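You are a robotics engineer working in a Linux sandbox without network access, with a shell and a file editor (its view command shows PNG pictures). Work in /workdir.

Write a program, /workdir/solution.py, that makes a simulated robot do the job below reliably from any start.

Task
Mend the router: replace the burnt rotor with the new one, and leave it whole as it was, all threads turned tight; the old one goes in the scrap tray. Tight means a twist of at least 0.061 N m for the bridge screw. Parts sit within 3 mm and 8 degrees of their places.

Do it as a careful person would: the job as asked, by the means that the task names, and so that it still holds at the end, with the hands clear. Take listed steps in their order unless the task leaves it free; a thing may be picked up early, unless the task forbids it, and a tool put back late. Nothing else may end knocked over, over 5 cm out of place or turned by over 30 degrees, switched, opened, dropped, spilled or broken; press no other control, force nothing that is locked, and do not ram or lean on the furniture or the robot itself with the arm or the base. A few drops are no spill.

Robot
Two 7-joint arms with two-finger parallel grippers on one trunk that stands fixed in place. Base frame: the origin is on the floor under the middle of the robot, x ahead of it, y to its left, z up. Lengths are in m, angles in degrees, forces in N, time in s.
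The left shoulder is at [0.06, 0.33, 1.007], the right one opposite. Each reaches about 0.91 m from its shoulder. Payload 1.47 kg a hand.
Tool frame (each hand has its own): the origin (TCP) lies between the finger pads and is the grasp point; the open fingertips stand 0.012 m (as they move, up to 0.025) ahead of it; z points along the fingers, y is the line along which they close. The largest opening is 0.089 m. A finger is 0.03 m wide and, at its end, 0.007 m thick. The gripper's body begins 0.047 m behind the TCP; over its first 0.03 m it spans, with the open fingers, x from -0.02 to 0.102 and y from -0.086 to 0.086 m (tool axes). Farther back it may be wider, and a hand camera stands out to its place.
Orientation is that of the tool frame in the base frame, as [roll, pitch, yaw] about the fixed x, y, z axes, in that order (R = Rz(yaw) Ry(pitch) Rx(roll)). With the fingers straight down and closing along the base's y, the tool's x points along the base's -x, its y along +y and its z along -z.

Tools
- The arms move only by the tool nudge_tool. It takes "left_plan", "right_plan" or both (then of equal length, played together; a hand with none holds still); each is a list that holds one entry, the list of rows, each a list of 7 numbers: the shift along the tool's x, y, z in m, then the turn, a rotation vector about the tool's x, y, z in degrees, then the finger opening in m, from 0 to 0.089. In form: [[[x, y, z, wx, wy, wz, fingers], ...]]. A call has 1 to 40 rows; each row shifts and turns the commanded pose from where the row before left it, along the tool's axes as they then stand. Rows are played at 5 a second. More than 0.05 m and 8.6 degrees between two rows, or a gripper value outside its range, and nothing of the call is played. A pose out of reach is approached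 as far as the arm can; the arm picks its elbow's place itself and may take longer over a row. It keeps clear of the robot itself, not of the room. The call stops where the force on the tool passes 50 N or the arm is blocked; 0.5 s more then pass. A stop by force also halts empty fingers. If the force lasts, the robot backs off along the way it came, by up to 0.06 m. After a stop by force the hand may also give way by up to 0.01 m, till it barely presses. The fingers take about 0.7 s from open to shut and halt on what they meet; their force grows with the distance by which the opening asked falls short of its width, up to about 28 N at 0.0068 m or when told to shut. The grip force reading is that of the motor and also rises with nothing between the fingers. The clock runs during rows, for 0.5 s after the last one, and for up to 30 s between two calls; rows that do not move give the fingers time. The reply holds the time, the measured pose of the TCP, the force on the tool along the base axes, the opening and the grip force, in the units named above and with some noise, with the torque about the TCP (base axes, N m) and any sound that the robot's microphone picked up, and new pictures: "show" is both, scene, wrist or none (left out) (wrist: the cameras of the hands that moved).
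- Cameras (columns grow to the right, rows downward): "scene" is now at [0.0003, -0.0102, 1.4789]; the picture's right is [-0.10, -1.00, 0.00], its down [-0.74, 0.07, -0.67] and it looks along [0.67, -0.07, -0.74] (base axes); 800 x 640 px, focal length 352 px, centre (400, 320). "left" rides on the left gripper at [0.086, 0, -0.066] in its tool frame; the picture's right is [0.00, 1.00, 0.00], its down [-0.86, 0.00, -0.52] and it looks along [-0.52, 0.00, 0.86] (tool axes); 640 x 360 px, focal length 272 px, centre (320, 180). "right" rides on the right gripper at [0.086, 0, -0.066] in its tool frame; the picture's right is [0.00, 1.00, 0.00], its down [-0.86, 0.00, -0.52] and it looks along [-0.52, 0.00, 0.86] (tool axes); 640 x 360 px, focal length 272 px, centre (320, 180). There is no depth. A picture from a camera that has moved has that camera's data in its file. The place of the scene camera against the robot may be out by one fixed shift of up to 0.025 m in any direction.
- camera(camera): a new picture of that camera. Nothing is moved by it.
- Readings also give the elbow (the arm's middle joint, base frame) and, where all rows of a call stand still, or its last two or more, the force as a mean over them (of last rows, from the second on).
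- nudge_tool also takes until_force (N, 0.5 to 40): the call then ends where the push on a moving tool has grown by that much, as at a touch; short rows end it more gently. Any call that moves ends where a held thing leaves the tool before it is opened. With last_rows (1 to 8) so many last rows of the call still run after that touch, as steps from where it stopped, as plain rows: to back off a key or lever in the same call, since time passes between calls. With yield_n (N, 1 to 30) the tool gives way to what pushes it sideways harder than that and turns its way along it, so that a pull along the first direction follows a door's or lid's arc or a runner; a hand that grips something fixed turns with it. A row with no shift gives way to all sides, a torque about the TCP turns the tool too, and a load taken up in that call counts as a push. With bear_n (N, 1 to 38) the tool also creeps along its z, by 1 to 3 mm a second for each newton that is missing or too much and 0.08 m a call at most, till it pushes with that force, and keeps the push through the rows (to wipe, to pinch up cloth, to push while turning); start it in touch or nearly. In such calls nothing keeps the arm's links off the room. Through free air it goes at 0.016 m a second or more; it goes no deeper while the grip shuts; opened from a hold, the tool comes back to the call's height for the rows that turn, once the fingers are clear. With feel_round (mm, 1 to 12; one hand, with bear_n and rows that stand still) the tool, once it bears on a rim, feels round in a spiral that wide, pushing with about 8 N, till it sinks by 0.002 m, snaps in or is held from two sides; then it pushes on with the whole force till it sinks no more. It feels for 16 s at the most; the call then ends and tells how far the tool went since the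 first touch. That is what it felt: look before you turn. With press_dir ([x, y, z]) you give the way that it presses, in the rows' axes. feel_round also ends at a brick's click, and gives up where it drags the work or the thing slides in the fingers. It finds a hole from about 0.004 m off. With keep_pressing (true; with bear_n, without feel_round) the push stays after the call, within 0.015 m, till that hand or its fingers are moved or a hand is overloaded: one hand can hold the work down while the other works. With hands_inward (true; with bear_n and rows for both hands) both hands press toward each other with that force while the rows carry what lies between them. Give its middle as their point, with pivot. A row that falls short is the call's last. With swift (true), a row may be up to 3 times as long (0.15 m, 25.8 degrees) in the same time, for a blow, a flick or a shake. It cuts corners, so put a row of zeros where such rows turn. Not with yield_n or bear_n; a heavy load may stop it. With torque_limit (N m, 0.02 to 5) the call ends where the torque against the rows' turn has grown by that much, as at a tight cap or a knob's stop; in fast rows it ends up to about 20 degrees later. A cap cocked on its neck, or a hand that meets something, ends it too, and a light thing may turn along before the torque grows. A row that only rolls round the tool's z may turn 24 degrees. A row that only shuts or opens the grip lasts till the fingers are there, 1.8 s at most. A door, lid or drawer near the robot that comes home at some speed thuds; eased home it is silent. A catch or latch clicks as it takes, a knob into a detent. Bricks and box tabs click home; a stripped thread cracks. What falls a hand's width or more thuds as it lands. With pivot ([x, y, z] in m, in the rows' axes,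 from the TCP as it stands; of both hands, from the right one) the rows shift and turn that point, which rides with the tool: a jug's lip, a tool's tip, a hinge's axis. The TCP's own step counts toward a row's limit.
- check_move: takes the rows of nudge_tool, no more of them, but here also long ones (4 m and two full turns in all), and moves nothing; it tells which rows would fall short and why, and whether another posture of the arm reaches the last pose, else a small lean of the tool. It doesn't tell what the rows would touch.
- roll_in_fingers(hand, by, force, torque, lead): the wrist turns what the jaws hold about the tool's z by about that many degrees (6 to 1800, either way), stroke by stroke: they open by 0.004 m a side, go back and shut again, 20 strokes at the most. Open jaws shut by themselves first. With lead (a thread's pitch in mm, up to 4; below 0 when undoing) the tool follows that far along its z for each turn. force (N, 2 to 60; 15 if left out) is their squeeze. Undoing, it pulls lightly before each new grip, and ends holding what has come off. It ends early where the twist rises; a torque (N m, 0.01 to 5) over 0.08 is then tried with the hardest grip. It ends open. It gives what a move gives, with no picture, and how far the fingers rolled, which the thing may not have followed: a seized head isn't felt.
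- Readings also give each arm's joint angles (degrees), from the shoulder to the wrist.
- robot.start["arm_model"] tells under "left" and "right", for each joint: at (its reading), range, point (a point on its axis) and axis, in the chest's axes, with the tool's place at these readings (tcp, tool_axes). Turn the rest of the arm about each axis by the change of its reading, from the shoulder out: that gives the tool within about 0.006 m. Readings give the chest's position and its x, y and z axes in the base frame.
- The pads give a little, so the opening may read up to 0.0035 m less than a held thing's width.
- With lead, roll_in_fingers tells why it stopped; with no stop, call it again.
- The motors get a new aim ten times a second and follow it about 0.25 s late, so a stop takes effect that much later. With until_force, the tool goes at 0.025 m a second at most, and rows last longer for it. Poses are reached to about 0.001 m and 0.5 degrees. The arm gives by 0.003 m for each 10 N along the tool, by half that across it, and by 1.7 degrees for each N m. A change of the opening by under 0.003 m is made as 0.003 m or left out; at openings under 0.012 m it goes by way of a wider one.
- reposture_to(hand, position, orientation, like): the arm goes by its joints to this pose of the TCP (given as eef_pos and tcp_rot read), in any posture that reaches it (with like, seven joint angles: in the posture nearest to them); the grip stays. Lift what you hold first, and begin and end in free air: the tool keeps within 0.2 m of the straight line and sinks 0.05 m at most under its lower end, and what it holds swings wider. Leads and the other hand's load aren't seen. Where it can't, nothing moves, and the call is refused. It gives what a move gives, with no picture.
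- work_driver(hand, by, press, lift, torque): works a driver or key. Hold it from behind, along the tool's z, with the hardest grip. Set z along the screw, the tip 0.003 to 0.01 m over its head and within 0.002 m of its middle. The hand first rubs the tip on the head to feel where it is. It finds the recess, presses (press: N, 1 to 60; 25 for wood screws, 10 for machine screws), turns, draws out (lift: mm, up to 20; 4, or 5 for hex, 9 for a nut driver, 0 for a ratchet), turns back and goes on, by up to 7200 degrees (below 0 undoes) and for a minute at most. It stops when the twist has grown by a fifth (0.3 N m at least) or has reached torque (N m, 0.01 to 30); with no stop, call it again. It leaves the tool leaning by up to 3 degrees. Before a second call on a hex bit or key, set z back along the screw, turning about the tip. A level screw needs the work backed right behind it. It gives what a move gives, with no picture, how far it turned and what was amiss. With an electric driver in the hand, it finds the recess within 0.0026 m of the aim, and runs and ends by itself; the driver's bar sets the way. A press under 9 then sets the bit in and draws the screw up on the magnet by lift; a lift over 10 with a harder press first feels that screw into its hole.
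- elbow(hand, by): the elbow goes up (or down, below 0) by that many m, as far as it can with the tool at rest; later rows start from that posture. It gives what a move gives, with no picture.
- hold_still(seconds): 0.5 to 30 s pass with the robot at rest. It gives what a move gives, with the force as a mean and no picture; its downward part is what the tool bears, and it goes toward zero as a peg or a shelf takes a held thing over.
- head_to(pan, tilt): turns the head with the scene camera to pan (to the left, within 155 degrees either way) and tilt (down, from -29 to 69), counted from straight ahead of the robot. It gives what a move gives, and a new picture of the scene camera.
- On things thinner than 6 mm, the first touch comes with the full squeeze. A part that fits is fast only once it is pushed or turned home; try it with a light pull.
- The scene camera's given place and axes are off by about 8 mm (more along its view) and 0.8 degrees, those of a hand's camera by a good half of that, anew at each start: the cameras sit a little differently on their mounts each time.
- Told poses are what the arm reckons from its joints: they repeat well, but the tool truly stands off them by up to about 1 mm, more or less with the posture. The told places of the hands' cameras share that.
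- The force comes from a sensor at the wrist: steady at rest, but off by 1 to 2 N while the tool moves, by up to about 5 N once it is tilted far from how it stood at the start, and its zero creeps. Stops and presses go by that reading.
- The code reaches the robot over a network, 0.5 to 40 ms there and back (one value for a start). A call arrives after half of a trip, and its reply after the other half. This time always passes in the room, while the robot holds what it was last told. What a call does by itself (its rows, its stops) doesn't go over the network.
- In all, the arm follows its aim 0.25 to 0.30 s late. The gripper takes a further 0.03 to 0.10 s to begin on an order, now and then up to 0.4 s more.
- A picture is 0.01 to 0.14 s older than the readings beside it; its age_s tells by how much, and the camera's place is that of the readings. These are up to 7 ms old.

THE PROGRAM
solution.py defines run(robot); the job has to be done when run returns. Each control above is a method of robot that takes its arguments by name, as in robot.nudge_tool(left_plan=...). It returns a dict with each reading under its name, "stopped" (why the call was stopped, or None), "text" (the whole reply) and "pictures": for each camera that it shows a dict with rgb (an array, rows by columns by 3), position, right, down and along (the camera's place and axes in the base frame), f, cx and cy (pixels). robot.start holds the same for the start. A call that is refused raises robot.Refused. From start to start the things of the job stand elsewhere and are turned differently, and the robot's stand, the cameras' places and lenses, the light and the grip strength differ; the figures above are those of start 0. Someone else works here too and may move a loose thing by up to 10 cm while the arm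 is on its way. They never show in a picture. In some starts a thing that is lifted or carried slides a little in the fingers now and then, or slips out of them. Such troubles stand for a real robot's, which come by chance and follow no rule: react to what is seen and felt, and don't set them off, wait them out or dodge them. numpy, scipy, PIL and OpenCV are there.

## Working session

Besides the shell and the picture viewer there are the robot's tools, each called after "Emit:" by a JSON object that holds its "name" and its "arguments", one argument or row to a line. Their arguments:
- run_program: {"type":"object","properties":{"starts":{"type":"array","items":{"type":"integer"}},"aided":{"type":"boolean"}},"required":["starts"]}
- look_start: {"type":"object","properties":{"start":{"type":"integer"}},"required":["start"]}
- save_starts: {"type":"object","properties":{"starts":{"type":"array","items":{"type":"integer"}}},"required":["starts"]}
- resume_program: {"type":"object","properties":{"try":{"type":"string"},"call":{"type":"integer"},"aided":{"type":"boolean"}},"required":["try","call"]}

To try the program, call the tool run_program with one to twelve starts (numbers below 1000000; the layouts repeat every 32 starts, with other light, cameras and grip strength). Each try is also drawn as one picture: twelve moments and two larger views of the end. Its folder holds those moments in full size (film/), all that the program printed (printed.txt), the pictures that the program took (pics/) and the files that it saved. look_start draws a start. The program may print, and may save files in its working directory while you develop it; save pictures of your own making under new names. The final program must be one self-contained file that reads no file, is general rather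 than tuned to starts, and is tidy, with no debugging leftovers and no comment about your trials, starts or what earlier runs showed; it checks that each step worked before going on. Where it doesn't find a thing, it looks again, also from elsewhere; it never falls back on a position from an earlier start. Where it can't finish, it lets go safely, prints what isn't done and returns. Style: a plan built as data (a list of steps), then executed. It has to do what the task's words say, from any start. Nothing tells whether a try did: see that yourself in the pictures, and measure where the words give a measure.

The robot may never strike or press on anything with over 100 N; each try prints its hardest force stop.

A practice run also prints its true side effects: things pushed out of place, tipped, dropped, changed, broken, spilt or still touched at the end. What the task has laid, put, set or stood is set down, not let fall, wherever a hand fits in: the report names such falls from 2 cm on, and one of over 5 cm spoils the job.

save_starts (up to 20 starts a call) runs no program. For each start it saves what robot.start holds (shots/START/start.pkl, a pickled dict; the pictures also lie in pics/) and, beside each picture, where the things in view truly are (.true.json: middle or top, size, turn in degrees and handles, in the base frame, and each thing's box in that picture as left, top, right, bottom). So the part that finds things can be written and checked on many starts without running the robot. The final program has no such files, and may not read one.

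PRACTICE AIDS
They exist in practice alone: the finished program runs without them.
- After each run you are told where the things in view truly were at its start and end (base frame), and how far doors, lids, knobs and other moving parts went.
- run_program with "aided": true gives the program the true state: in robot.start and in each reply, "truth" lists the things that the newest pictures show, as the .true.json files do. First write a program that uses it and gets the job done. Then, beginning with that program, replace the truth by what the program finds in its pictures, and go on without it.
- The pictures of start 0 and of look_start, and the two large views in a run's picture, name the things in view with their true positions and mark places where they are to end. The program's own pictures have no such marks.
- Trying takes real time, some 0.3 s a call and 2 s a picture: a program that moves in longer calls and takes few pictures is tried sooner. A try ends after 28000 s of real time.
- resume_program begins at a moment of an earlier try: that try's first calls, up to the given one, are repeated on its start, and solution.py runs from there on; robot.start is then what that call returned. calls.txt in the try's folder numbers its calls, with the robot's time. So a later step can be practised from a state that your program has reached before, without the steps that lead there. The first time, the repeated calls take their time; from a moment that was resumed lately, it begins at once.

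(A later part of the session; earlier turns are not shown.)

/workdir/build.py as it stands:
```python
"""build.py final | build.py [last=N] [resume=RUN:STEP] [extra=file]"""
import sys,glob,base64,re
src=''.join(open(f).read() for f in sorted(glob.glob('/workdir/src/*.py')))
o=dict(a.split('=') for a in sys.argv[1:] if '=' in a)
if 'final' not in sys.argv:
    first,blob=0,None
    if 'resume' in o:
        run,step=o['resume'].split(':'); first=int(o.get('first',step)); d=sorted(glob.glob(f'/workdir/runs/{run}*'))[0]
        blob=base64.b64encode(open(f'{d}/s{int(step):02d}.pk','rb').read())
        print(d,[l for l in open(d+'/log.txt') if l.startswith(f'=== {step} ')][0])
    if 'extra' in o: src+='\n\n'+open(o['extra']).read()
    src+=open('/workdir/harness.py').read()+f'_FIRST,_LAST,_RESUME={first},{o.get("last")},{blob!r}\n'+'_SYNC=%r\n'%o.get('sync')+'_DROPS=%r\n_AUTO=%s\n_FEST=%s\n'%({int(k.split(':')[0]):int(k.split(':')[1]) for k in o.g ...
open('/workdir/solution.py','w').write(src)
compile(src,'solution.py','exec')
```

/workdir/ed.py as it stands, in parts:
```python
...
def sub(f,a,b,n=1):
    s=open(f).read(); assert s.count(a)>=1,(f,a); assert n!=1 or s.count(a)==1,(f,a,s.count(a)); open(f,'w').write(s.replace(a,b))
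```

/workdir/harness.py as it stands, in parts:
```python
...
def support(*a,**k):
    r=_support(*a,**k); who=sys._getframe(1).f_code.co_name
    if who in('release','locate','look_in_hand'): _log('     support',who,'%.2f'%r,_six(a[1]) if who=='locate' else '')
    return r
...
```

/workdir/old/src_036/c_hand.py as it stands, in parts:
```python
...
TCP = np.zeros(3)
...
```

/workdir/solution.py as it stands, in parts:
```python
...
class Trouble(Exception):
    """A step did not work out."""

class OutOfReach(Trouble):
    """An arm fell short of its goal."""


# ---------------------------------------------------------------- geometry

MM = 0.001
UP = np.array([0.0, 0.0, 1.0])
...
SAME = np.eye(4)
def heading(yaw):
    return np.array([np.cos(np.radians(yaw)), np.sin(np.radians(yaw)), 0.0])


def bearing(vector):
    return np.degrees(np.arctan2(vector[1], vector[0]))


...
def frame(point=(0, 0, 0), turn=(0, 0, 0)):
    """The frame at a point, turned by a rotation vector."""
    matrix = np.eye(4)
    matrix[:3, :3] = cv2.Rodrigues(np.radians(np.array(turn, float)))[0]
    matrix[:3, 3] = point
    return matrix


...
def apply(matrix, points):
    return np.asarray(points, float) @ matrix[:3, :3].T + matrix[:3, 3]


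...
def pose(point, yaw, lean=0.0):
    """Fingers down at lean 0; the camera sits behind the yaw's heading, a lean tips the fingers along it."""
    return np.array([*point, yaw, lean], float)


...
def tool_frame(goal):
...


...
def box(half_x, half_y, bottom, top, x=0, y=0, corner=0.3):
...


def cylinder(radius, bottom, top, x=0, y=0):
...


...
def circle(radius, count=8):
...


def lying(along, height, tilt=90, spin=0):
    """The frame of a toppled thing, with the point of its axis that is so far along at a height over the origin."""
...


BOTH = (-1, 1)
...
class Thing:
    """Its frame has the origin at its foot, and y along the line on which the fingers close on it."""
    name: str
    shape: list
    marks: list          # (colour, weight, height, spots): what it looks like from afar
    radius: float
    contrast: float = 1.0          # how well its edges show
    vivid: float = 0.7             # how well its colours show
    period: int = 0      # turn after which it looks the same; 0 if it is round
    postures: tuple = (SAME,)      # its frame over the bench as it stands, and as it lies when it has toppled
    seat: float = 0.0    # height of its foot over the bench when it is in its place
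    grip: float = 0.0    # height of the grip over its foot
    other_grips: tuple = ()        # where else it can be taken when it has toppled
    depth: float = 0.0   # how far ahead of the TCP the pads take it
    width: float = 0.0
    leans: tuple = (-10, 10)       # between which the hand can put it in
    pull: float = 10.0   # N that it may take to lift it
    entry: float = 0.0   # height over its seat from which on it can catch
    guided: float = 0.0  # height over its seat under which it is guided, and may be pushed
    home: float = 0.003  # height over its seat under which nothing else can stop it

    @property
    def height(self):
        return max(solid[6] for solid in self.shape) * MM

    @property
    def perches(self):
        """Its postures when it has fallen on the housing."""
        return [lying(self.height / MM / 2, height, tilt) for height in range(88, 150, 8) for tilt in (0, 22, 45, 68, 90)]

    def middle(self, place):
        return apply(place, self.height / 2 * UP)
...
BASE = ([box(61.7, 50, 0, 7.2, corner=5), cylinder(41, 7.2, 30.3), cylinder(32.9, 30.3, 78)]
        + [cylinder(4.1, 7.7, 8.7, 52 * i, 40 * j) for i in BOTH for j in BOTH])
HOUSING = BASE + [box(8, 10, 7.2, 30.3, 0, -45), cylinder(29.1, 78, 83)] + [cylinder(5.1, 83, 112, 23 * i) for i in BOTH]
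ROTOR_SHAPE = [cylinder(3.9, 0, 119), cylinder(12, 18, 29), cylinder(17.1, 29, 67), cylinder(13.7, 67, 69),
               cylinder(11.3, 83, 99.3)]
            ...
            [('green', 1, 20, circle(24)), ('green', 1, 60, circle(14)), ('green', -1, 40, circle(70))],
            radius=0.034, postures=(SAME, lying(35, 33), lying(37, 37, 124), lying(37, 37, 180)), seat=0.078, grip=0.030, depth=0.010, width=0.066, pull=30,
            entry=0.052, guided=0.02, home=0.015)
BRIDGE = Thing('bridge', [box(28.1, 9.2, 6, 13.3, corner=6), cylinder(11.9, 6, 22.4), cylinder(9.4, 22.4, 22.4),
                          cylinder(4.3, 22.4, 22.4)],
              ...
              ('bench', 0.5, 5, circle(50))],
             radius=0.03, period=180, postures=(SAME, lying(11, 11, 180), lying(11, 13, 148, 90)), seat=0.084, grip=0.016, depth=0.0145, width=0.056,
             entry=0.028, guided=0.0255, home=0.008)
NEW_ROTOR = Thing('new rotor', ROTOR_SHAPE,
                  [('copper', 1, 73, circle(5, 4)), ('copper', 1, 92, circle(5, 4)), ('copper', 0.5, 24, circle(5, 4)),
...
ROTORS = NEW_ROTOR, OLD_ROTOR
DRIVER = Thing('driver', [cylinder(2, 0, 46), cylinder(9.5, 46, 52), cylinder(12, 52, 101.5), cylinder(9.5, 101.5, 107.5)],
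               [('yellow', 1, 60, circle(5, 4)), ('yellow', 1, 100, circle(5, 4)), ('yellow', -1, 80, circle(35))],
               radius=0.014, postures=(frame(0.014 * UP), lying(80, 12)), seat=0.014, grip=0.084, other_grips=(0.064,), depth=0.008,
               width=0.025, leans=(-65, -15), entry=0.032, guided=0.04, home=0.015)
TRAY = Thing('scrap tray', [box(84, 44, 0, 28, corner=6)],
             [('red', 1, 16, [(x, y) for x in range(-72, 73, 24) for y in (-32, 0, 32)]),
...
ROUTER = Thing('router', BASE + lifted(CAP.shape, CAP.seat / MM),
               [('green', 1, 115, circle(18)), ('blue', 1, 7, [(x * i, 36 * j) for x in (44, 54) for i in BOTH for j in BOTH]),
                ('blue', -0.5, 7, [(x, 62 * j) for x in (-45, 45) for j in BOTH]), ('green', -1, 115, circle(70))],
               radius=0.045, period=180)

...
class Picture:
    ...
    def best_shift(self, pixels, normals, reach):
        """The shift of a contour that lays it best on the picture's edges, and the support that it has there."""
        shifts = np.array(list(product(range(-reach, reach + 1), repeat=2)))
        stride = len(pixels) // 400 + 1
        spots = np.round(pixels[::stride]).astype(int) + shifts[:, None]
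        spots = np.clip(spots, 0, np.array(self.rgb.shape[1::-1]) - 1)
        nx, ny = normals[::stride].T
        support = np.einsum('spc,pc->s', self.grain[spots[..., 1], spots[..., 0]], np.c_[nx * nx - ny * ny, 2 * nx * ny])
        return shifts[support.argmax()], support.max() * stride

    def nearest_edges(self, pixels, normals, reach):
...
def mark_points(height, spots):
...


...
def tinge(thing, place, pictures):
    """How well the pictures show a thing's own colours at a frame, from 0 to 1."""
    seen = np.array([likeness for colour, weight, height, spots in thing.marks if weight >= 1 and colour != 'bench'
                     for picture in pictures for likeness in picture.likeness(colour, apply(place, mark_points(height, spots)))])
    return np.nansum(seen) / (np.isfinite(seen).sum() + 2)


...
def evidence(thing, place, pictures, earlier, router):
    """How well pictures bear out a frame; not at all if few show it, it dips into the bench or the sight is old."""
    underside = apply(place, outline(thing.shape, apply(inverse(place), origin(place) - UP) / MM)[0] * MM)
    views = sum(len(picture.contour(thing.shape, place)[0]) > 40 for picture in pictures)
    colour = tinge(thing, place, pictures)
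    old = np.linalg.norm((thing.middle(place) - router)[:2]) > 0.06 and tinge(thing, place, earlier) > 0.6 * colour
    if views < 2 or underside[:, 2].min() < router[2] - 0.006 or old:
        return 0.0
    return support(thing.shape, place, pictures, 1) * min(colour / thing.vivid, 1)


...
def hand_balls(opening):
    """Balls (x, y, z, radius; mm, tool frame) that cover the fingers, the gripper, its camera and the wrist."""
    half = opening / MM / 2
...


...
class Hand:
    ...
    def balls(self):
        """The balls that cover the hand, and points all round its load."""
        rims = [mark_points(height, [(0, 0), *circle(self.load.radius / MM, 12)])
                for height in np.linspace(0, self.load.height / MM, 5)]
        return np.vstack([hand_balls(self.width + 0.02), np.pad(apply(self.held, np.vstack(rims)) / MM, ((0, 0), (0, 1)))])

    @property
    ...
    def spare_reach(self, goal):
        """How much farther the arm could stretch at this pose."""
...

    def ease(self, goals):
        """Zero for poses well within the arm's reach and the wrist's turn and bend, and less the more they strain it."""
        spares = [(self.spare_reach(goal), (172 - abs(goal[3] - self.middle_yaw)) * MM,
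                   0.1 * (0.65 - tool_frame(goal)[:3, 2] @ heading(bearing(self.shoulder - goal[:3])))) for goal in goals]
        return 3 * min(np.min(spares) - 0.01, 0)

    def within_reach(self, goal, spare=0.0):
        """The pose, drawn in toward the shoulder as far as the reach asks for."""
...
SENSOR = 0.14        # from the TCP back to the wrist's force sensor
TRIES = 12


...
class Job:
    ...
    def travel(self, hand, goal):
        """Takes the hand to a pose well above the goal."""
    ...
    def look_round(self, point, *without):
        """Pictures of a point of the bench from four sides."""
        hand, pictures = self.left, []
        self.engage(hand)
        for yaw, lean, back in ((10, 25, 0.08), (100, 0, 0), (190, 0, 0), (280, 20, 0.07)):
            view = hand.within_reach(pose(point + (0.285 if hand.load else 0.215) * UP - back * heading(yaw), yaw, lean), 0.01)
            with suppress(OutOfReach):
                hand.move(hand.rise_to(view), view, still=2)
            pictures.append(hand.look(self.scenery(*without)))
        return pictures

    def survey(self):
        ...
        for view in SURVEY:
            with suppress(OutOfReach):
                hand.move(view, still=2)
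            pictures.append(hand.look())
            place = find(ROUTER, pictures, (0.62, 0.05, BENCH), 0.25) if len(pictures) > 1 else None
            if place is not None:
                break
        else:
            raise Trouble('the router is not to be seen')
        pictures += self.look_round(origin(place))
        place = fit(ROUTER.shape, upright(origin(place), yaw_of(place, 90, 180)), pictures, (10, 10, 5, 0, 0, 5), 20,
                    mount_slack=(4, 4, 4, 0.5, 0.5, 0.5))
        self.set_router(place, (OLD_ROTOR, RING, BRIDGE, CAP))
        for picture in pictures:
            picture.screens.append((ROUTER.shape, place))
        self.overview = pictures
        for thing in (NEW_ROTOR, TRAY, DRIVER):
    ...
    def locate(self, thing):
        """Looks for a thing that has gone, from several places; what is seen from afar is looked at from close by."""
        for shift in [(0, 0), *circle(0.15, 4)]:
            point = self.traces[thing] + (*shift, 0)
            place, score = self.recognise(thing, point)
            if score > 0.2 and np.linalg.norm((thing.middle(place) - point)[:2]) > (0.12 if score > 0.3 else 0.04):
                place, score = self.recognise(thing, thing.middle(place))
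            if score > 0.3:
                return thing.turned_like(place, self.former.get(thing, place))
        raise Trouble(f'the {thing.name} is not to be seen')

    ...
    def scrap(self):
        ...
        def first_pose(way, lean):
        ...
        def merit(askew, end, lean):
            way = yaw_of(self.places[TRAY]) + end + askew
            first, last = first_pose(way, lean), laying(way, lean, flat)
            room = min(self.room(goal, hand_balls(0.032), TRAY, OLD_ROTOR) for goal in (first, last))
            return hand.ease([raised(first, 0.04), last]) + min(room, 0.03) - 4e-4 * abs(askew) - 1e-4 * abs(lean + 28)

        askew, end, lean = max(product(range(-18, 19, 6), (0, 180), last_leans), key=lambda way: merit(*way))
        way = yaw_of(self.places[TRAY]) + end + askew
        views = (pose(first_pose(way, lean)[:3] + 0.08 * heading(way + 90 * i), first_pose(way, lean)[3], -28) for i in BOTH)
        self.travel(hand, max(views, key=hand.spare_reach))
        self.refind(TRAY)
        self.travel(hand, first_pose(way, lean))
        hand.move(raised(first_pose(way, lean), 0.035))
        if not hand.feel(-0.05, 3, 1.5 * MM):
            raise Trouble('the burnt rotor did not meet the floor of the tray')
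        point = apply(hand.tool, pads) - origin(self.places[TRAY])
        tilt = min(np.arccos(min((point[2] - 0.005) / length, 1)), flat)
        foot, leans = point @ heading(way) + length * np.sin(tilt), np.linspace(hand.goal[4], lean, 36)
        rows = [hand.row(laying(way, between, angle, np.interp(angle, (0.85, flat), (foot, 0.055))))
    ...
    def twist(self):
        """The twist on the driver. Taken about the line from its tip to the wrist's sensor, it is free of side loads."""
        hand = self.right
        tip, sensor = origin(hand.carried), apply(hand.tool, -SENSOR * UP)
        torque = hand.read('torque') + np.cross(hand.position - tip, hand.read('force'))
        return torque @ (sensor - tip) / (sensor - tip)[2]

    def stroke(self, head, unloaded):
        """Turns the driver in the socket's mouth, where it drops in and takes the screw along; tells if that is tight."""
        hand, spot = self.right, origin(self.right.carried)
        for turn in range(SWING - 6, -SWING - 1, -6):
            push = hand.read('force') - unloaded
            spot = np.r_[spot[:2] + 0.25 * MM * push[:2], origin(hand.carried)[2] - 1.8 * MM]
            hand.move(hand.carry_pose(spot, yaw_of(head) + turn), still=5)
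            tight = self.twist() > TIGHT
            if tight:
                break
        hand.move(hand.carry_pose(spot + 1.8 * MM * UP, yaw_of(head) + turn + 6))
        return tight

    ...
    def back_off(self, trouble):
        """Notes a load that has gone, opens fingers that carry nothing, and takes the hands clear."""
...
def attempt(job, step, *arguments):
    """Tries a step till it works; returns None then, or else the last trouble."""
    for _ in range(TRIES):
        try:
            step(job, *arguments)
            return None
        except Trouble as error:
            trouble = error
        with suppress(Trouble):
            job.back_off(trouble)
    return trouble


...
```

```bash
cd /workdir && cat ed.py && cat > /tmp/e1.py <<'EOF'
from ed import *
sub(A,'''class OutOfReach(Trouble):
    """An arm fell short of its goal."""
''','''class OutOfReach(Trouble):
    """An arm fell short of its goal."""


class Missing(Trouble):
    """A thing is nowhere to be seen."""
''')
sub(A,'''    marks: list          # (colour, weight, height, spots): what it looks like from afar
    radius: float
    contrast: float = 1.0          # how well its edges show
    vivid: float = 0.7             # how well its colours show
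    period: int = 0      # turn after which it looks the same; 0 if it is round
    postures: tuple = (SAME,)      # its frame over the bench as it stands, and as it lies when it has toppled
    seat: float = 0.0    # height of its foot over the bench when it is in its place
    grip: float = 0.0    # height of the grip over its foot
    other_grips: tuple = ()        # where else it can be taken when it has toppled
    depth: float = 0.0   # how far ahead of the TCP the pads take it
    width: float = 0.0
    leans: tuple = (-10, 10)       # between which the hand can put it in
    pull: float = 10.0   # N that it may take to lift it
    entry: float = 0.0   # height over its seat from which on it can catch
    guided: float = 0.0  # height over its seat under which it is guided, and may be pushed
    home: float = 0.003  # height over its seat under which nothing else can stop it
''','''    marks: list                  # (colour, weight, height, spots): what it looks like from afar
    radius: float
    contrast: float = 1.0        # how well its edges show
    vivid: float = 0.7           # how well its colours show
    period: int = 0              # turn after which it looks the same; 0 if it is round
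    postures: tuple = (SAME,)    # its frame over the bench as it stands, and as it lies when it has toppled
    seat: float = 0.0            # height of its foot over the bench when it is in its place
    grip: float = 0.0            # height of the grip over its foot
    other_grips: tuple = ()      # where else it can be taken when it has toppled
    depth: float = 0.0           # how far ahead of the TCP the pads take it
    width: float = 0.0           # the opening of the fingers on it
    leans: tuple = (-10, 10)     # between which the hand can put it in
    pull: float = 10.0           # N that it may take to lift it
    entry: float = 0.0           # height over its seat from which on it can catch
    guided: float = 0.0          # height over its seat under which it is guided, and may be pushed
    home: float = 0.003          # height over its seat under which nothing else can stop it
''')
sub(A,'''        return [lying(self.height / MM / 2, height, tilt) for height in range(88, 150, 8) for tilt in (0, 22, 45, 68, 90)]
''','''        return [lying(self.height / MM / 2, height, tilt)
                for height in range(88, 150, 8) for tilt in (0, 22, 45, 68, 90)]
''')
sub(A,'''HOUSING = BASE + [box(8, 10, 7.2, 30.3, 0, -45), cylinder(29.1, 78, 83)] + [cylinder(5.1, 83, 112, 23 * i) for i in BOTH]
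''','''HOUSING = (BASE + [box(8, 10, 7.2, 30.3, 0, -45), cylinder(29.1, 78, 83)]
           + [cylinder(5.1, 83, 112, 23 * i) for i in BOTH])
''')
sub(A,'''            radius=0.034, postures=(SAME, lying(35, 33), lying(37, 37, 124), lying(37, 37, 180)), seat=0.078, grip=0.030, depth=0.010, width=0.066, pull=30,
            entry=0.052, guided=0.02, home=0.015)
''','''            radius=0.034, postures=(SAME, lying(35, 33), lying(37, 37, 124), lying(37, 37, 180)), seat=0.078,
            grip=0.030, depth=0.010, width=0.066, pull=30, entry=0.052, guided=0.02, home=0.015)
''')
sub(A,'''             radius=0.03, period=180, postures=(SAME, lying(11, 11, 180), lying(11, 13, 148, 90)), seat=0.084, grip=0.016, depth=0.0145, width=0.056,
             entry=0.028, guided=0.0255, home=0.008)
''','''             radius=0.03, period=180, postures=(SAME, lying(11, 11, 180), lying(11, 13, 148, 90)), seat=0.084,
             grip=0.016, depth=0.0145, width=0.056, entry=0.028, guided=0.0255, home=0.008)
''')
sub(A,'''DRIVER = Thing('driver', [cylinder(2, 0, 46), cylinder(9.5, 46, 52), cylinder(12, 52, 101.5), cylinder(9.5, 101.5, 107.5)],
''','''DRIVER = Thing('driver',
               [cylinder(2, 0, 46), cylinder(9.5, 46, 52), cylinder(12, 52, 101.5), cylinder(9.5, 101.5, 107.5)],
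''')
sub(A,'''               radius=0.014, postures=(frame(0.014 * UP), lying(80, 12)), seat=0.014, grip=0.084, other_grips=(0.064,), depth=0.008,
               width=0.025, leans=(-65, -15), entry=0.032, guided=0.04, home=0.015)
''','''               radius=0.014, postures=(frame(0.014 * UP), lying(80, 12)), seat=0.014, grip=0.084, other_grips=(0.064,),
               depth=0.008, width=0.025, leans=(-65, -15), entry=0.032, guided=0.04, home=0.015)
''')
sub(A,'''               [('green', 1, 115, circle(18)), ('blue', 1, 7, [(x * i, 36 * j) for x in (44, 54) for i in BOTH for j in BOTH]),
                ('blue', -0.5, 7, [(x, 62 * j) for x in (-45, 45) for j in BOTH]), ('green', -1, 115, circle(70))],
''','''               [('green', 1, 115, circle(18)), ('green', -1, 115, circle(70)),
                ('blue', 1, 7, list(product((-54, -44, 44, 54), (-36, 36)))),
                ('blue', -0.5, 7, list(product((-45, 45), (-62, 62))))],
''')
sub(B,'''        support = np.einsum('spc,pc->s', self.grain[spots[..., 1], spots[..., 0]], np.c_[nx * nx - ny * ny, 2 * nx * ny])
        return shifts[support.argmax()], support.max() * stride
''','''        votes = np.einsum('spc,pc->s', self.grain[spots[..., 1], spots[..., 0]], np.c_[nx * nx - ny * ny, 2 * nx * ny])
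        return shifts[votes.argmax()], votes.max() * stride
''')
sub(B,'''    seen = np.array([likeness for colour, weight, height, spots in thing.marks if weight >= 1 and colour != 'bench'
                     for picture in pictures for likeness in picture.likeness(colour, apply(place, mark_points(height, spots)))])
''','''    marks = [(colour, apply(place, mark_points(height, spots)))
             for colour, weight, height, spots in thing.marks if weight >= 1 and colour != 'bench']
    seen = np.array([likeness for mark in marks for picture in pictures for likeness in picture.likeness(*mark)])
''')
sub(B,'''    return support(thing.shape, place, pictures, 1) * min(colour / thing.vivid, 1)
''','''    return support(thing.shape, place, pictures, 1) / thing.contrast * min(colour / thing.vivid, 1)
''')
sub(C,'''        return np.vstack([hand_balls(self.width + 0.02), np.pad(apply(self.held, np.vstack(rims)) / MM, ((0, 0), (0, 1)))])
''','''        points = apply(self.held, np.vstack(rims)) / MM
        return np.vstack([hand_balls(self.width + 0.02), np.c_[points, np.zeros(len(points))]])
''')
sub(C,'''        """Zero for poses well within the arm's reach and the wrist's turn and bend, and less the more they strain it."""
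        spares = [(self.spare_reach(goal), (172 - abs(goal[3] - self.middle_yaw)) * MM,
                   0.1 * (0.65 - tool_frame(goal)[:3, 2] @ heading(bearing(self.shoulder - goal[:3])))) for goal in goals]
''','''        """Zero for poses well within the arm's reach and the wrist's turn and bend; less the more they strain it."""
        spares = [(self.spare_reach(goal), (172 - abs(goal[3] - self.middle_yaw)) * MM,
                   0.1 * (0.65 - tool_frame(goal)[:3, 2] @ heading(bearing(self.shoulder - goal[:3]))))
                  for goal in goals]
''')
sub(D,'''        for yaw, lean, back in ((10, 25, 0.08), (100, 0, 0), (190, 0, 0), (280, 20, 0.07)):
            view = hand.within_reach(pose(point + (0.285 if hand.load else 0.215) * UP - back * heading(yaw), yaw, lean), 0.01)
''','''        above = point + (0.285 if hand.load else 0.215) * UP
        for yaw, lean, back in ((10, 25, 0.08), (100, 0, 0), (190, 0, 0), (280, 20, 0.07)):
            view = hand.within_reach(pose(above - back * heading(yaw), yaw, lean), 0.01)
''')
sub(D,'''        views = (pose(first_pose(way, lean)[:3] + 0.08 * heading(way + 90 * i), first_pose(way, lean)[3], -28) for i in BOTH)
        self.travel(hand, max(views, key=hand.spare_reach))
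''','''        *point, yaw, _ = first_pose(way, lean)
        views = (pose(point + 0.08 * heading(way + 90 * i), yaw, -28) for i in BOTH)
        self.travel(hand, max(views, key=hand.spare_reach))
''')
sub(D,'''"""The twist on the driver. Taken about the line from its tip to the wrist's sensor, it is free of side loads."""''',
 '''"""The twist on the driver, taken about the line from its tip to the wrist's sensor to leave out side loads."""''')
sub(D,'''"""Turns the driver in the socket's mouth, where it drops in and takes the screw along; tells if that is tight."""''',
 '''"""Turns the driver in the socket's mouth till it drops in and takes the screw along; tells if that is tight."""''')
sub(D,"raise Trouble(f'the {thing.name} is not to be seen')","raise Missing(f'the {thing.name} is not to be seen')")
sub(D,"raise Trouble('the router is not to be seen')","raise Missing('the router is not to be seen')")
sub(D,"TRIES = 12\n","TRIES = 12           # for each step\nSEARCHES = 3         # of these, for a thing that is missing\n")
sub(D,'''    for _ in range(TRIES):
        try:
            step(job, *arguments)
            return None
        except Trouble as error:
            trouble = error
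        with suppress(Trouble):
            job.back_off(trouble)
    return trouble
''','''    troubles = []
    while len(troubles) < TRIES and sum(isinstance(trouble, Missing) for trouble in troubles) < SEARCHES:
        try:
            step(job, *arguments)
            return None
        except Trouble as trouble:
            troubles.append(trouble)
        with suppress(Trouble):
            job.back_off(troubles[-1])
    return troubles[-1]
''')
EOF
PYTHONPATH=. python /tmp/e1.py && awk 'length>120 {print FILENAME": "FNR": "length}' src/*.py; python build.py final && python -c "import solution" && wc -l solution.py; sed -n 150,200p harness.py; grep -n "= Thing" -A0 solution.py | wc -l
```

```text
A,B,C,D='src/a_base.py','src/b_vision.py','src/c_hand.py','src/d_job.py'
def sub(f,a,b,n=1):
    s=open(f).read(); assert s.count(a)>=1,(f,a); assert n!=1 or s.count(a)==1,(f,a,s.count(a)); open(f,'w').write(s.replace(a,b))
1509 solution.py
        if _SYNC in _THINGS and _THINGS[_SYNC] in self.places: self.lose(_THINGS[_SYNC])
Job.__init__=_dev_init
def run(robot):
    _D.log=open('log.txt','w'); _truth(robot.start)
    if _FEST:
        global TRIES; TRIES=12+_FEST[2]
        _D.rng=np.random.default_rng(int(robot.start['pictures']['scene']['rgb'][::7,::7].sum())+_FEST[0])
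        _D.fest={int(st):_FEST[2] for st in _D.rng.choice(_FEST[3],_FEST[1],replace=False)}
    if _AUTO:
        rng=np.random.default_rng(int(robot.start['pictures']['scene']['rgb'][::7,::7].sum())+_AUTO[0])
        for st in rng.choice(_AUTO[2],_AUTO[1],replace=False): _DROPS[int(st)]=int(rng.uniform(*{1:(55,110),6:(30,80),7:(35,90),8:(80,140)}.get(st,(50,160))))
    PLAN[:]=[(name,_wrap(i,name,step),*a) for i,(name,step,*a) in enumerate(PLAN)][_FIRST:_LAST]
    try: _run(_Robot(robot))
    except Exception: print('CRASH',_tb.format_exc()[-400:])
    T=_D.truth; b=T.get('burnt rotor'); n=T.get('new rotor'); r=T.get('brush ring'); sc=T.get('bridge screw')
    if n and r and np.hypot(n[0][0]-r[0][0],n[0][1]-r[0][1])>0.003: print('NEW ROTOR NOT IN',n,r)
    print('end: t',_D.t,'calls',_D.calls,'pictures',_D.pics)
17
```

Emit:
{"name": "run_program", "arguments": {
  "starts": [100,101,102,103,104,105,106,107]
}}

```text
start 100: the program ran to its end; ended at 1072 s after 323 calls; force stops 0; side effects: none; picture: runs/052_start100/film.png
truly, at the start (base frame, m): new rotor middle [0.699, 0.368, 0.8], turned -123.0 degrees; router cap middle [0.699, 0.144, 0.856], turned -81.0 degrees; scrap tray inside top [0.621, -0.109, 0.744], turned -71.0 degrees
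truly, at the end (base frame, m): router cap middle [0.699, 0.144, 0.857], turned -81.0 degrees; burnt rotor middle [0.62, -0.106, 0.762], turned 92.0 degrees; scrap tray inside top [0.621, -0.109, 0.744], turned -71.0 degrees; large carton middle [0.161, -0.714, 0.768], turned -81.0 degrees
The router is mended.

start 101: the program ran to its end; ended at 1072 s after 329 calls; force stops 0; side effects: none; picture: runs/052_start101/film.png
truly, at the start (base frame, m): new rotor middle [0.662, -0.008, 0.8], turned -144.0 degrees; router cap middle [0.549, -0.006, 0.856], turned -81.0 degrees; scrap tray inside top [0.466, -0.197, 0.744], turned -111.0 degrees; scrap tray middle [0.466, -0.197, 0.754], turned -111.0 degrees; hex screwdriver middle [0.632, -0.216, 0.808], turned -81.0 degrees
truly, at the end (base frame, m): router cap middle [0.549, -0.006, 0.856], turned -81.0 degrees; burnt rotor middle [0.472, -0.194, 0.761], turned -22.0 degrees; scrap tray inside top [0.466, -0.197, 0.744], turned -111.0 degrees
The router is mended.

start 102: the program ran to its end; ended at 1079 s after 329 calls; force stops 0; side effects: none; picture: runs/052_start102/film.png
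truly, at the start (base frame, m): new rotor middle [0.582, 0.232, 0.8], turned -122.0 degrees; router cap middle [0.649, -0.006, 0.856], turned -81.0 degrees; scrap tray inside top [0.51, -0.213, 0.744], turned -72.0 degrees
truly, at the end (base frame, m): router cap middle [0.649, -0.006, 0.856], turned -80.0 degrees; burnt rotor middle [0.506, -0.207, 0.761], turned -162.0 degrees; scrap tray inside top [0.51, -0.213, 0.744], turned -72.0 degrees
The router is mended.

start 103: the program ran to its end; ended at 1054 s after 324 calls; force stops 0; side effects: none; picture: runs/052_start103/film.png
truly, at the start (base frame, m): new rotor middle [0.55, 0.06, 0.8], turned -14.0 degrees; router cap middle [0.549, 0.144, 0.856], turned -81.0 degrees; scrap tray inside top [0.532, -0.13, 0.744], turned -73.0 degrees; hex screwdriver middle [0.632, -0.065, 0.808], turned -81.0 degrees; scrap tray middle [0.532, -0.13, 0.754], turned -73.0 degrees
truly, at the end (base frame, m): router cap middle [0.548, 0.144, 0.857], turned -81.0 degrees; burnt rotor middle [0.531, -0.125, 0.762], turned 23.0 degrees; scrap tray inside top [0.532, -0.13, 0.744], turned -73.0 degrees
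The router is mended.

start 104: the program ran to its end; ended at 1072 s after 330 calls; force stops 0; side effects: none; picture: runs/052_start104/film.png
truly, at the start (base frame, m): new rotor middle [0.658, 0.302, 0.8], turned 69.0 degrees; router cap middle [0.549, 0.094, 0.856], turned -81.0 degrees; scrap tray inside top [0.499, -0.195, 0.744], turned -76.0 degrees; hex screwdriver middle [0.632, -0.116, 0.808], turned -81.0 degrees
truly, at the end (base frame, m): router cap middle [0.549, 0.094, 0.857], turned -81.0 degrees; burnt rotor middle [0.494, -0.188, 0.761], turned -166.0 degrees; scrap tray inside top [0.499, -0.195, 0.744], turned -76.0 degrees
The router is mended.

start 105: the program ran to its end; ended at 1057 s after 325 calls; force stops 0; side effects: none; picture: runs/052_start105/film.png
truly, at the start (base frame, m): new rotor middle [0.574, 0.037, 0.8], turned -125.0 degrees; router cap middle [0.649, 0.044, 0.856], turned -81.0 degrees; scrap tray inside top [0.592, -0.279, 0.744], turned -53.0 degrees; scrap tray middle [0.592, -0.279, 0.754], turned -53.0 degrees; hex screwdriver middle [0.732, -0.166, 0.808], turned -81.0 degrees
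truly, at the end (base frame, m): router cap middle [0.649, 0.044, 0.856], turned -81.0 degrees; burnt rotor middle [0.588, -0.276, 0.761], turned -144.0 degrees; scrap tray inside top [0.592, -0.279, 0.744], turned -53.0 degrees
The router is mended.

start 106: the program ran to its end; ended at 1058 s after 323 calls; force stops 0; side effects: none; picture: runs/052_start106/film.png
truly, at the start (base frame, m): new rotor middle [0.453, 0.293, 0.8], turned -13.0 degrees; router cap middle [0.549, 0.044, 0.856], turned -81.0 degrees; scrap tray inside top [0.467, -0.169, 0.744], turned -70.0 degrees; scrap tray middle [0.467, -0.169, 0.754], turned -70.0 degrees; hex screwdriver middle [0.632, -0.166, 0.808], turned -81.0 degrees
truly, at the end (base frame, m): router cap middle [0.549, 0.044, 0.857], turned -81.0 degrees; burnt rotor middle [0.464, -0.163, 0.761], turned -161.0 degrees; scrap tray inside top [0.467, -0.169, 0.744], turned -70.0 degrees
The router is mended.

start 107: the program ran to its end; ended at 2127 s after 700 calls; force stops 0; side effects: none; picture: runs/052_start107/film.png
truly, at the start (base frame, m): new rotor middle [0.555, -0.053, 0.8], turned 173.0 degrees; router cap middle [0.649, -0.006, 0.856], turned -81.0 degrees; scrap tray inside top [0.622, -0.332, 0.744], turned -90.0 degrees; hex screwdriver middle [0.732, -0.216, 0.808], turned -81.0 degrees; scrap tray middle [0.622, -0.332, 0.754], turned -90.0 degrees
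truly, at the end (base frame, m): router cap middle [0.649, -0.006, 0.856], turned -81.0 degrees; burnt rotor middle [0.62, -0.326, 0.762], turned -174.0 degrees; scrap tray inside top [0.622, -0.333, 0.744], turned -90.0 degrees
The router is mended.
```

View /workdir/runs/052_start107/film.png

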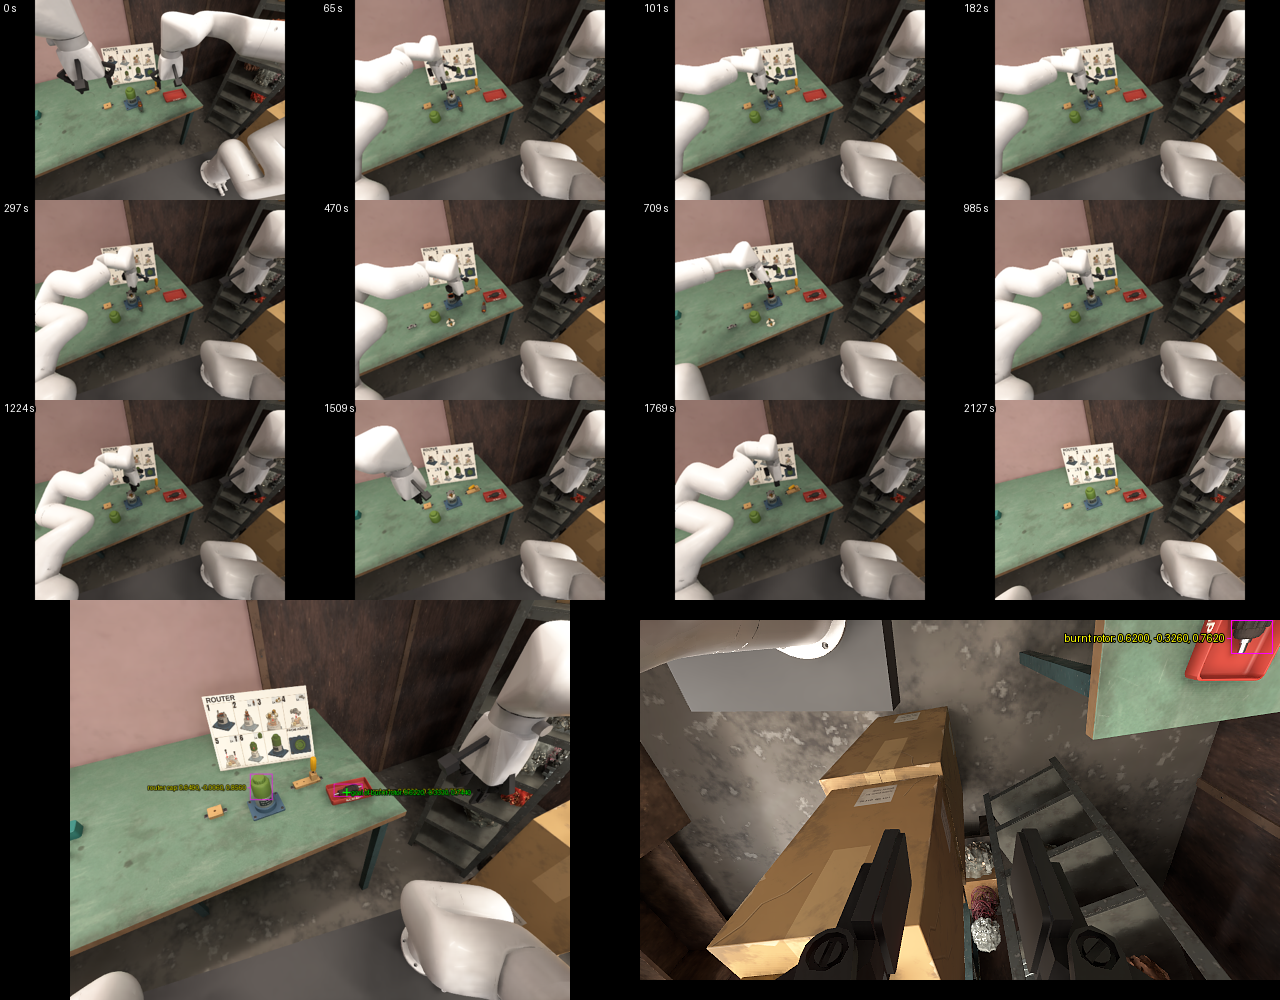

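```bash
cd /workdir && ls runs/052_start107 runs/052_start107/pics | head -80; sed -n 1,12p runs/052_start107/calls.txt | cut -c1-220; grep -n -i "stop\|left the\|heard" runs/052_start107/calls.txt | cut -c1-200 | head -30
```

```text
runs/052_start107:
calls.txt
film
film.png
pics
printed.txt
solution.py

runs/052_start107/pics:
000_left.json
000_left.png
000_right.json
000_right.png
000_scene.json
000_scene.png
006_left.json
006_left.png
008_left.json
008_left.png
011_left.json
011_left.png
013_left.json
013_left.png
016_left.json
016_left.png
018_left.json
018_left.png
025_left.json
025_left.png
029_left.json
029_left.png
035_left.json
035_left.png
131_left.json
131_left.png
134_left.json
134_left.png
140_left.json
140_left.png
145_left.json
145_left.png
148_left.json
148_left.png
154_left.json
154_left.png
159_left.json
159_left.png
164_left.json
164_left.png
166_left.json
166_left.png
174_left.json
174_left.png
176_left.json
176_left.png
178_left.json
178_left.png
182_left.json
182_left.png
184_left.json
184_left.png
193_left.json
193_left.png
195_left.json
195_left.png
197_left.json
197_left.png
199_left.json
199_left.png
203_left.json
203_left.png
205_left.json
205_left.png
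207_left.json
207_left.png
209_left.json
209_left.png
215_left.json
215_left.png
217_left.json
1 1.4 s nudge_tool
2 2.8 s reposture_to
3 4.9 s reposture_to
4 7.3 s nudge_tool
5 7.3 s camera
6 9.9 s nudge_tool
7 9.9 s camera
8 14.4 s nudge_tool
9 14.4 s camera
10 18.4 s nudge_tool
11 18.4 s camera
12 21.8 s nudge_tool
```

```bash
cd /workdir && ls runs/052_start107/film; python - <<'EOF'
from PIL import Image
import glob
fs=sorted(glob.glob('runs/052_start107/film/*'))
print(len(fs))
ims=[Image.open(f).convert('RGB') for f in fs if 'scene' in f or True][:12]
out=Image.new('RGB',(4*420,2*330))
for k,i in enumerate([4,5,6,7,8,9,10,11]):
    im=ims[i].crop((200,170,540,437)).resize((420,330),Image.LANCZOS); out.paste(im,((k%4)*420,(k//4)*330))
out.save('v/a.jpg',quality=90)
EOF
awk '{print $1,$2,$4}' runs/052_start107/calls.txt | awk '$3!="nudge_tool"{printf "%s@%s:%s ",$1,int($2),substr($3,1,3)}' | fold -w 220; cat runs/052_start107/printed.txt | head
```

```text
00_0s.png
01_65s.png
02_101s.png
03_182s.png
04_297s.png
05_470s.png
06_709s.png
07_985s.png
08_1224s.png
09_1509s.png
10_1769s.png
11_2127s.png
12
2@2:rep 3@4:rep 5@7:cam 7@9:cam 9@14:cam 11@18:cam 13@21:cam 15@25:cam 20@46:cam 23@54:cam 28@62:cam 98@361:cam 101@370:cam 106@378:cam 111@387:cam 114@394:cam 119@403:cam 124@413:cam 128@422:cam 130@427:cam 137@447:cam 
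139@453:cam 141@454:cam 145@462:cam 147@465:cam 153@479:rep 155@482:cam 157@486:cam 159@490:cam 161@494:cam 164@527:cam 166@530:cam 168@534:cam 170@537:cam 175@572:cam 177@575:cam 183@597:rep 185@600:cam 187@604:cam 189@
608:cam 191@611:cam 196@645:cam 198@648:cam 200@657:cam 203@666:cam 206@669:cam 209@672:cam 212@675:cam 215@679:cam 218@682:cam 221@685:cam 224@688:cam 227@691:cam 230@694:cam 233@698:cam 236@701:cam 239@704:cam 242@707:
cam 245@710:cam 248@713:cam 251@716:cam 255@727:cam 259@732:cam 263@737:cam 268@742:cam 272@747:cam 276@752:cam 280@756:cam 286@770:rep 287@770:cam 293@787:rep 295@790:cam 297@794:cam 299@797:cam 301@801:cam 304@841:cam 
306@845:cam 308@848:cam 310@852:cam 315@886:cam 317@889:cam 319@897:cam 326@923:cam 328@927:cam 330@928:cam 334@935:cam 337@941:cam 343@956:cam 345@959:cam 347@961:cam 351@967:cam 354@975:cam 359@987:cam 403@1253:rep 404
@1256:rep 405@1258:rep 456@1387:rep 458@1389:rep 459@1391:rep 460@1393:rep 462@1397:cam 464@1401:cam 466@1405:cam 468@1409:cam 471@1433:rep 472@1435:rep 473@1438:rep 481@1465:rep 483@1467:rep 484@1469:rep 485@1471:rep 48
7@1475:cam 489@1479:cam 491@1483:cam 493@1486:cam 496@1511:rep 497@1514:rep 498@1516:rep 504@1533:rep 506@1535:rep 507@1537:rep 508@1540:rep 510@1544:cam 512@1548:cam 514@1551:cam 516@1555:cam 519@1578:rep 520@1580:rep 5
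21@1582:rep 529@1609:rep 531@1611:rep 532@1613:rep 533@1615:rep 535@1619:cam 537@1623:cam 539@1627:cam 541@1631:cam 544@1654:rep 545@1657:rep 546@1659:rep 552@1677:rep 554@1679:rep 555@1681:rep 556@1683:rep 558@1687:cam 
560@1691:cam 562@1695:cam 564@1699:cam 567@1722:rep 568@1724:rep 569@1727:rep 577@1754:rep 579@1756:rep 580@1758:rep 581@1760:rep 583@1764:cam 585@1768:cam 587@1772:cam 589@1775:cam 592@1799:rep 593@1801:rep 594@1803:rep
 602@1832:rep 604@1834:rep 605@1836:rep 606@1838:rep 608@1842:cam 610@1846:cam 612@1850:cam 614@1853:cam 617@1877:rep 618@1880:rep 619@1882:rep 630@1924:rep 632@1926:rep 633@1929:rep 634@1931:rep 636@1934:cam 638@1938:ca
m 640@1942:cam 642@1945:cam 645@1970:rep 646@1972:rep 647@1974:rep 659@2016:cam 671@2049:cam 673@2060:rep 674@2062:rep 675@2064:rep 677@2069:cam 679@2070:cam 683@2079:cam 686@2085:cam 692@2104:cam 699@2124:rep 700@2126:r
ep The router is mended.
```

View /workdir/v/a.jpg

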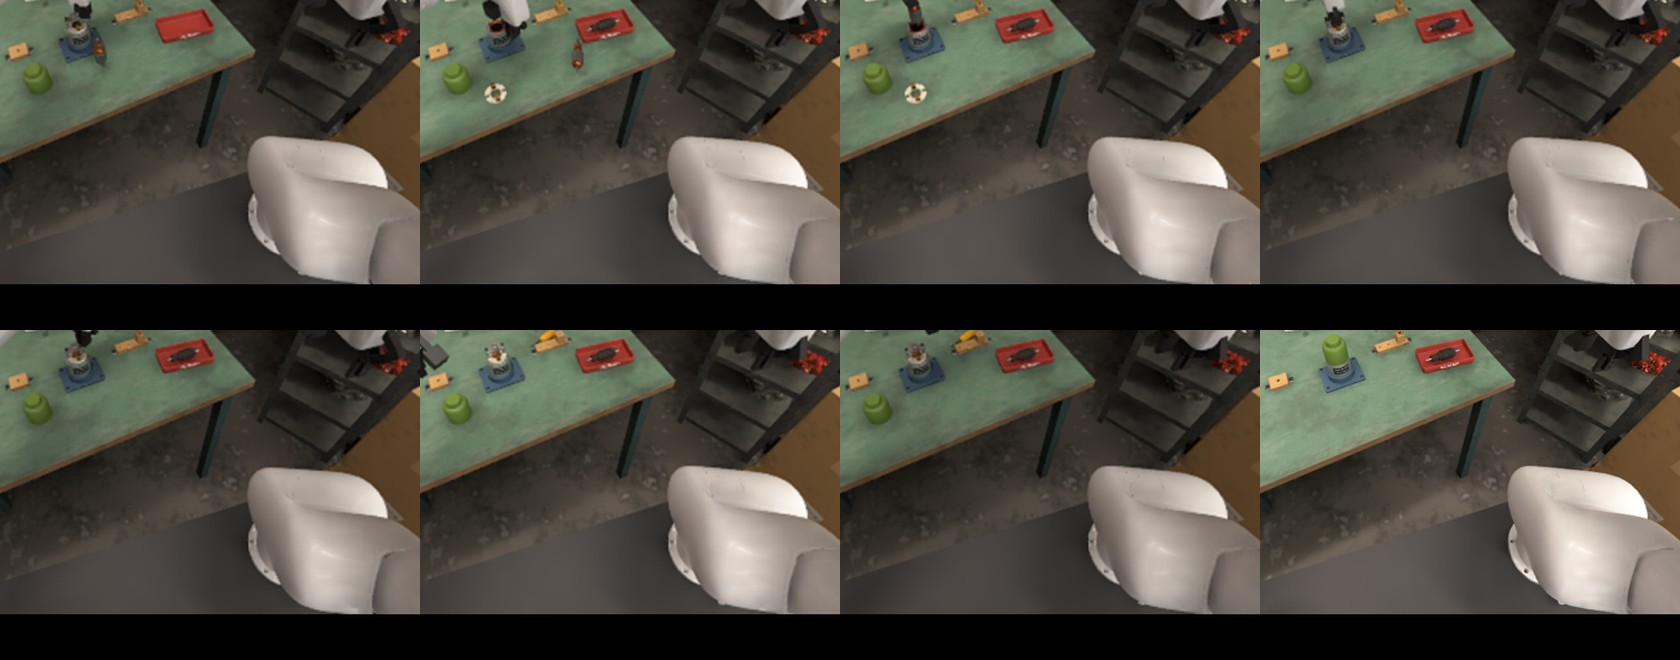

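```bash
cd /workdir && cp solution.py old/final_052.py && cp -r src old/src_052 && python build.py && cat lg.py
```

```text
import sys,re,glob
d=sorted(glob.glob(f'/workdir/runs/{sys.argv[1]}*'))[0] if not sys.argv[1].startswith('runs') else sys.argv[1]
steps=[int(x) for x in sys.argv[2].split(',')] if len(sys.argv)>2 and sys.argv[2]!='all' else None
lim=int(sys.argv[3]) if len(sys.argv)>3 else 10**6
cur=None;n=0;tot=0
for l in open(d+'/log.txt'):
    if l.startswith('==='): cur=int(l.split()[1]); n=0
    if steps is None or cur in steps:
        if l.startswith(('  File','    ~','    try','    raise','Traceback','!!! Trace','    self.','    hand.','    return')) or '^^' in l or not l.strip(): continue
        l=re.sub(r' +',' ',l.rstrip()).replace('[ ','[').replace(' ]',']')
        l=re.sub(r'\[(-?0\.\d+) (-?0\.\d*) (-?[01]\.\d*)\] y',lambda m:'%.1f %.1f %.1f y'%tuple(1e3*float(x) for x in m.groups()),l)
        l=re.sub(r'\(left hand\): |\(right hand\): ','',l); l=re.sub(r'the force on the tool changed.*','TOUCH',l)
        if '-T' not in sys.argv: l=re.sub(r' T \[[^\]]*\] g',' g',l)
        n+=1
        tot+=1
        if tot<=lim: print(l[:190])
```

Emit:
{"name": "run_program", "arguments": {
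  "starts": [107],
  "aided": true
}}

```text
start 107: the program ran to its end; ended at 1139 s after 364 calls; force stops 0; side effects: none; picture: runs/053_start107/film.png
truly, at the start (base frame, m): new rotor middle [0.555, -0.053, 0.8], turned 173.0 degrees; router cap middle [0.649, -0.006, 0.856], turned -81.0 degrees; scrap tray inside top [0.622, -0.332, 0.744], turned -90.0 degrees; hex screwdriver middle [0.732, -0.216, 0.808], turned -81.0 degrees; scrap tray middle [0.622, -0.332, 0.754], turned -90.0 degrees
truly, at the end (base frame, m): router cap middle [0.649, -0.006, 0.856], turned -81.0 degrees; burnt rotor middle [0.623, -0.327, 0.761], turned -175.0 degrees; scrap tray inside top [0.622, -0.333, 0.744], turned -90.0 degrees
! 9 t452 the new rotor has gone
The router is mended.
end: t 1139.3 calls 364 pictures 57
```

```bash
cd /workdir; ls runs/052_start107/pics | grep png | tr '\n' ' ' | sed 's/_left.png//g' | fold -w 200; echo; cat runs/052_start107/pics/176_left.json | head -c 700; echo; sed -n 136,153p runs/052_start107/calls.txt | tr '\n' ';'
```

```text
000 000_right.png 000_scene.png 006 008 011 013 016 018 025 029 035 131 134 140 145 148 154 159 164 166 174 176 178 182 184 193 195 197 199 203 205 207 209 215 217 226 228 230 232 238 240 242 245 248 
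252 255 258 261 264 267 270 273 276 279 282 285 289 292 295 299 303 307 312 317 321 325 332 341 343 345 347 351 353 355 357 363 365 367 374 376 378 383 386 392 394 396 400 403 409 518 520 522 524 544 
546 548 550 568 570 572 574 594 596 598 600 618 620 622 624 643 646 648 650 669 671 673 675 698 700 702 704 722_right.png 734_right.png 740 742 747 750 756 
{"position": [0.5702, -0.1371, 1.0172], "right": [-0.9872, -0.1591, -0.0006], "down": [-0.1363, 0.8439, 0.519], "along": [-0.0821, 0.5125, -0.8548], "f": 272.5, "cx": 320.0, "cy": 180.0, "age_s": 0.04}
136 447.8 s nudge_tool;137 447.8 s camera;138 453.1 s nudge_tool;139 453.1 s camera;140 454.5 s nudge_tool;141 454.5 s camera;142 455.7 s nudge_tool;143 460.2 s nudge_tool;144 461.9 s nudge_tool;145 462.0 s camera;146 465.4 s nudge_tool;147 465.4 s camera;148 467.5 s nudge_tool;149 468.9 s nudge_tool;150 470.4 s nudge_tool;151 472.9 s nudge_tool;152 478.7 s nudge_tool;153 479.7 s reposture_to;
```

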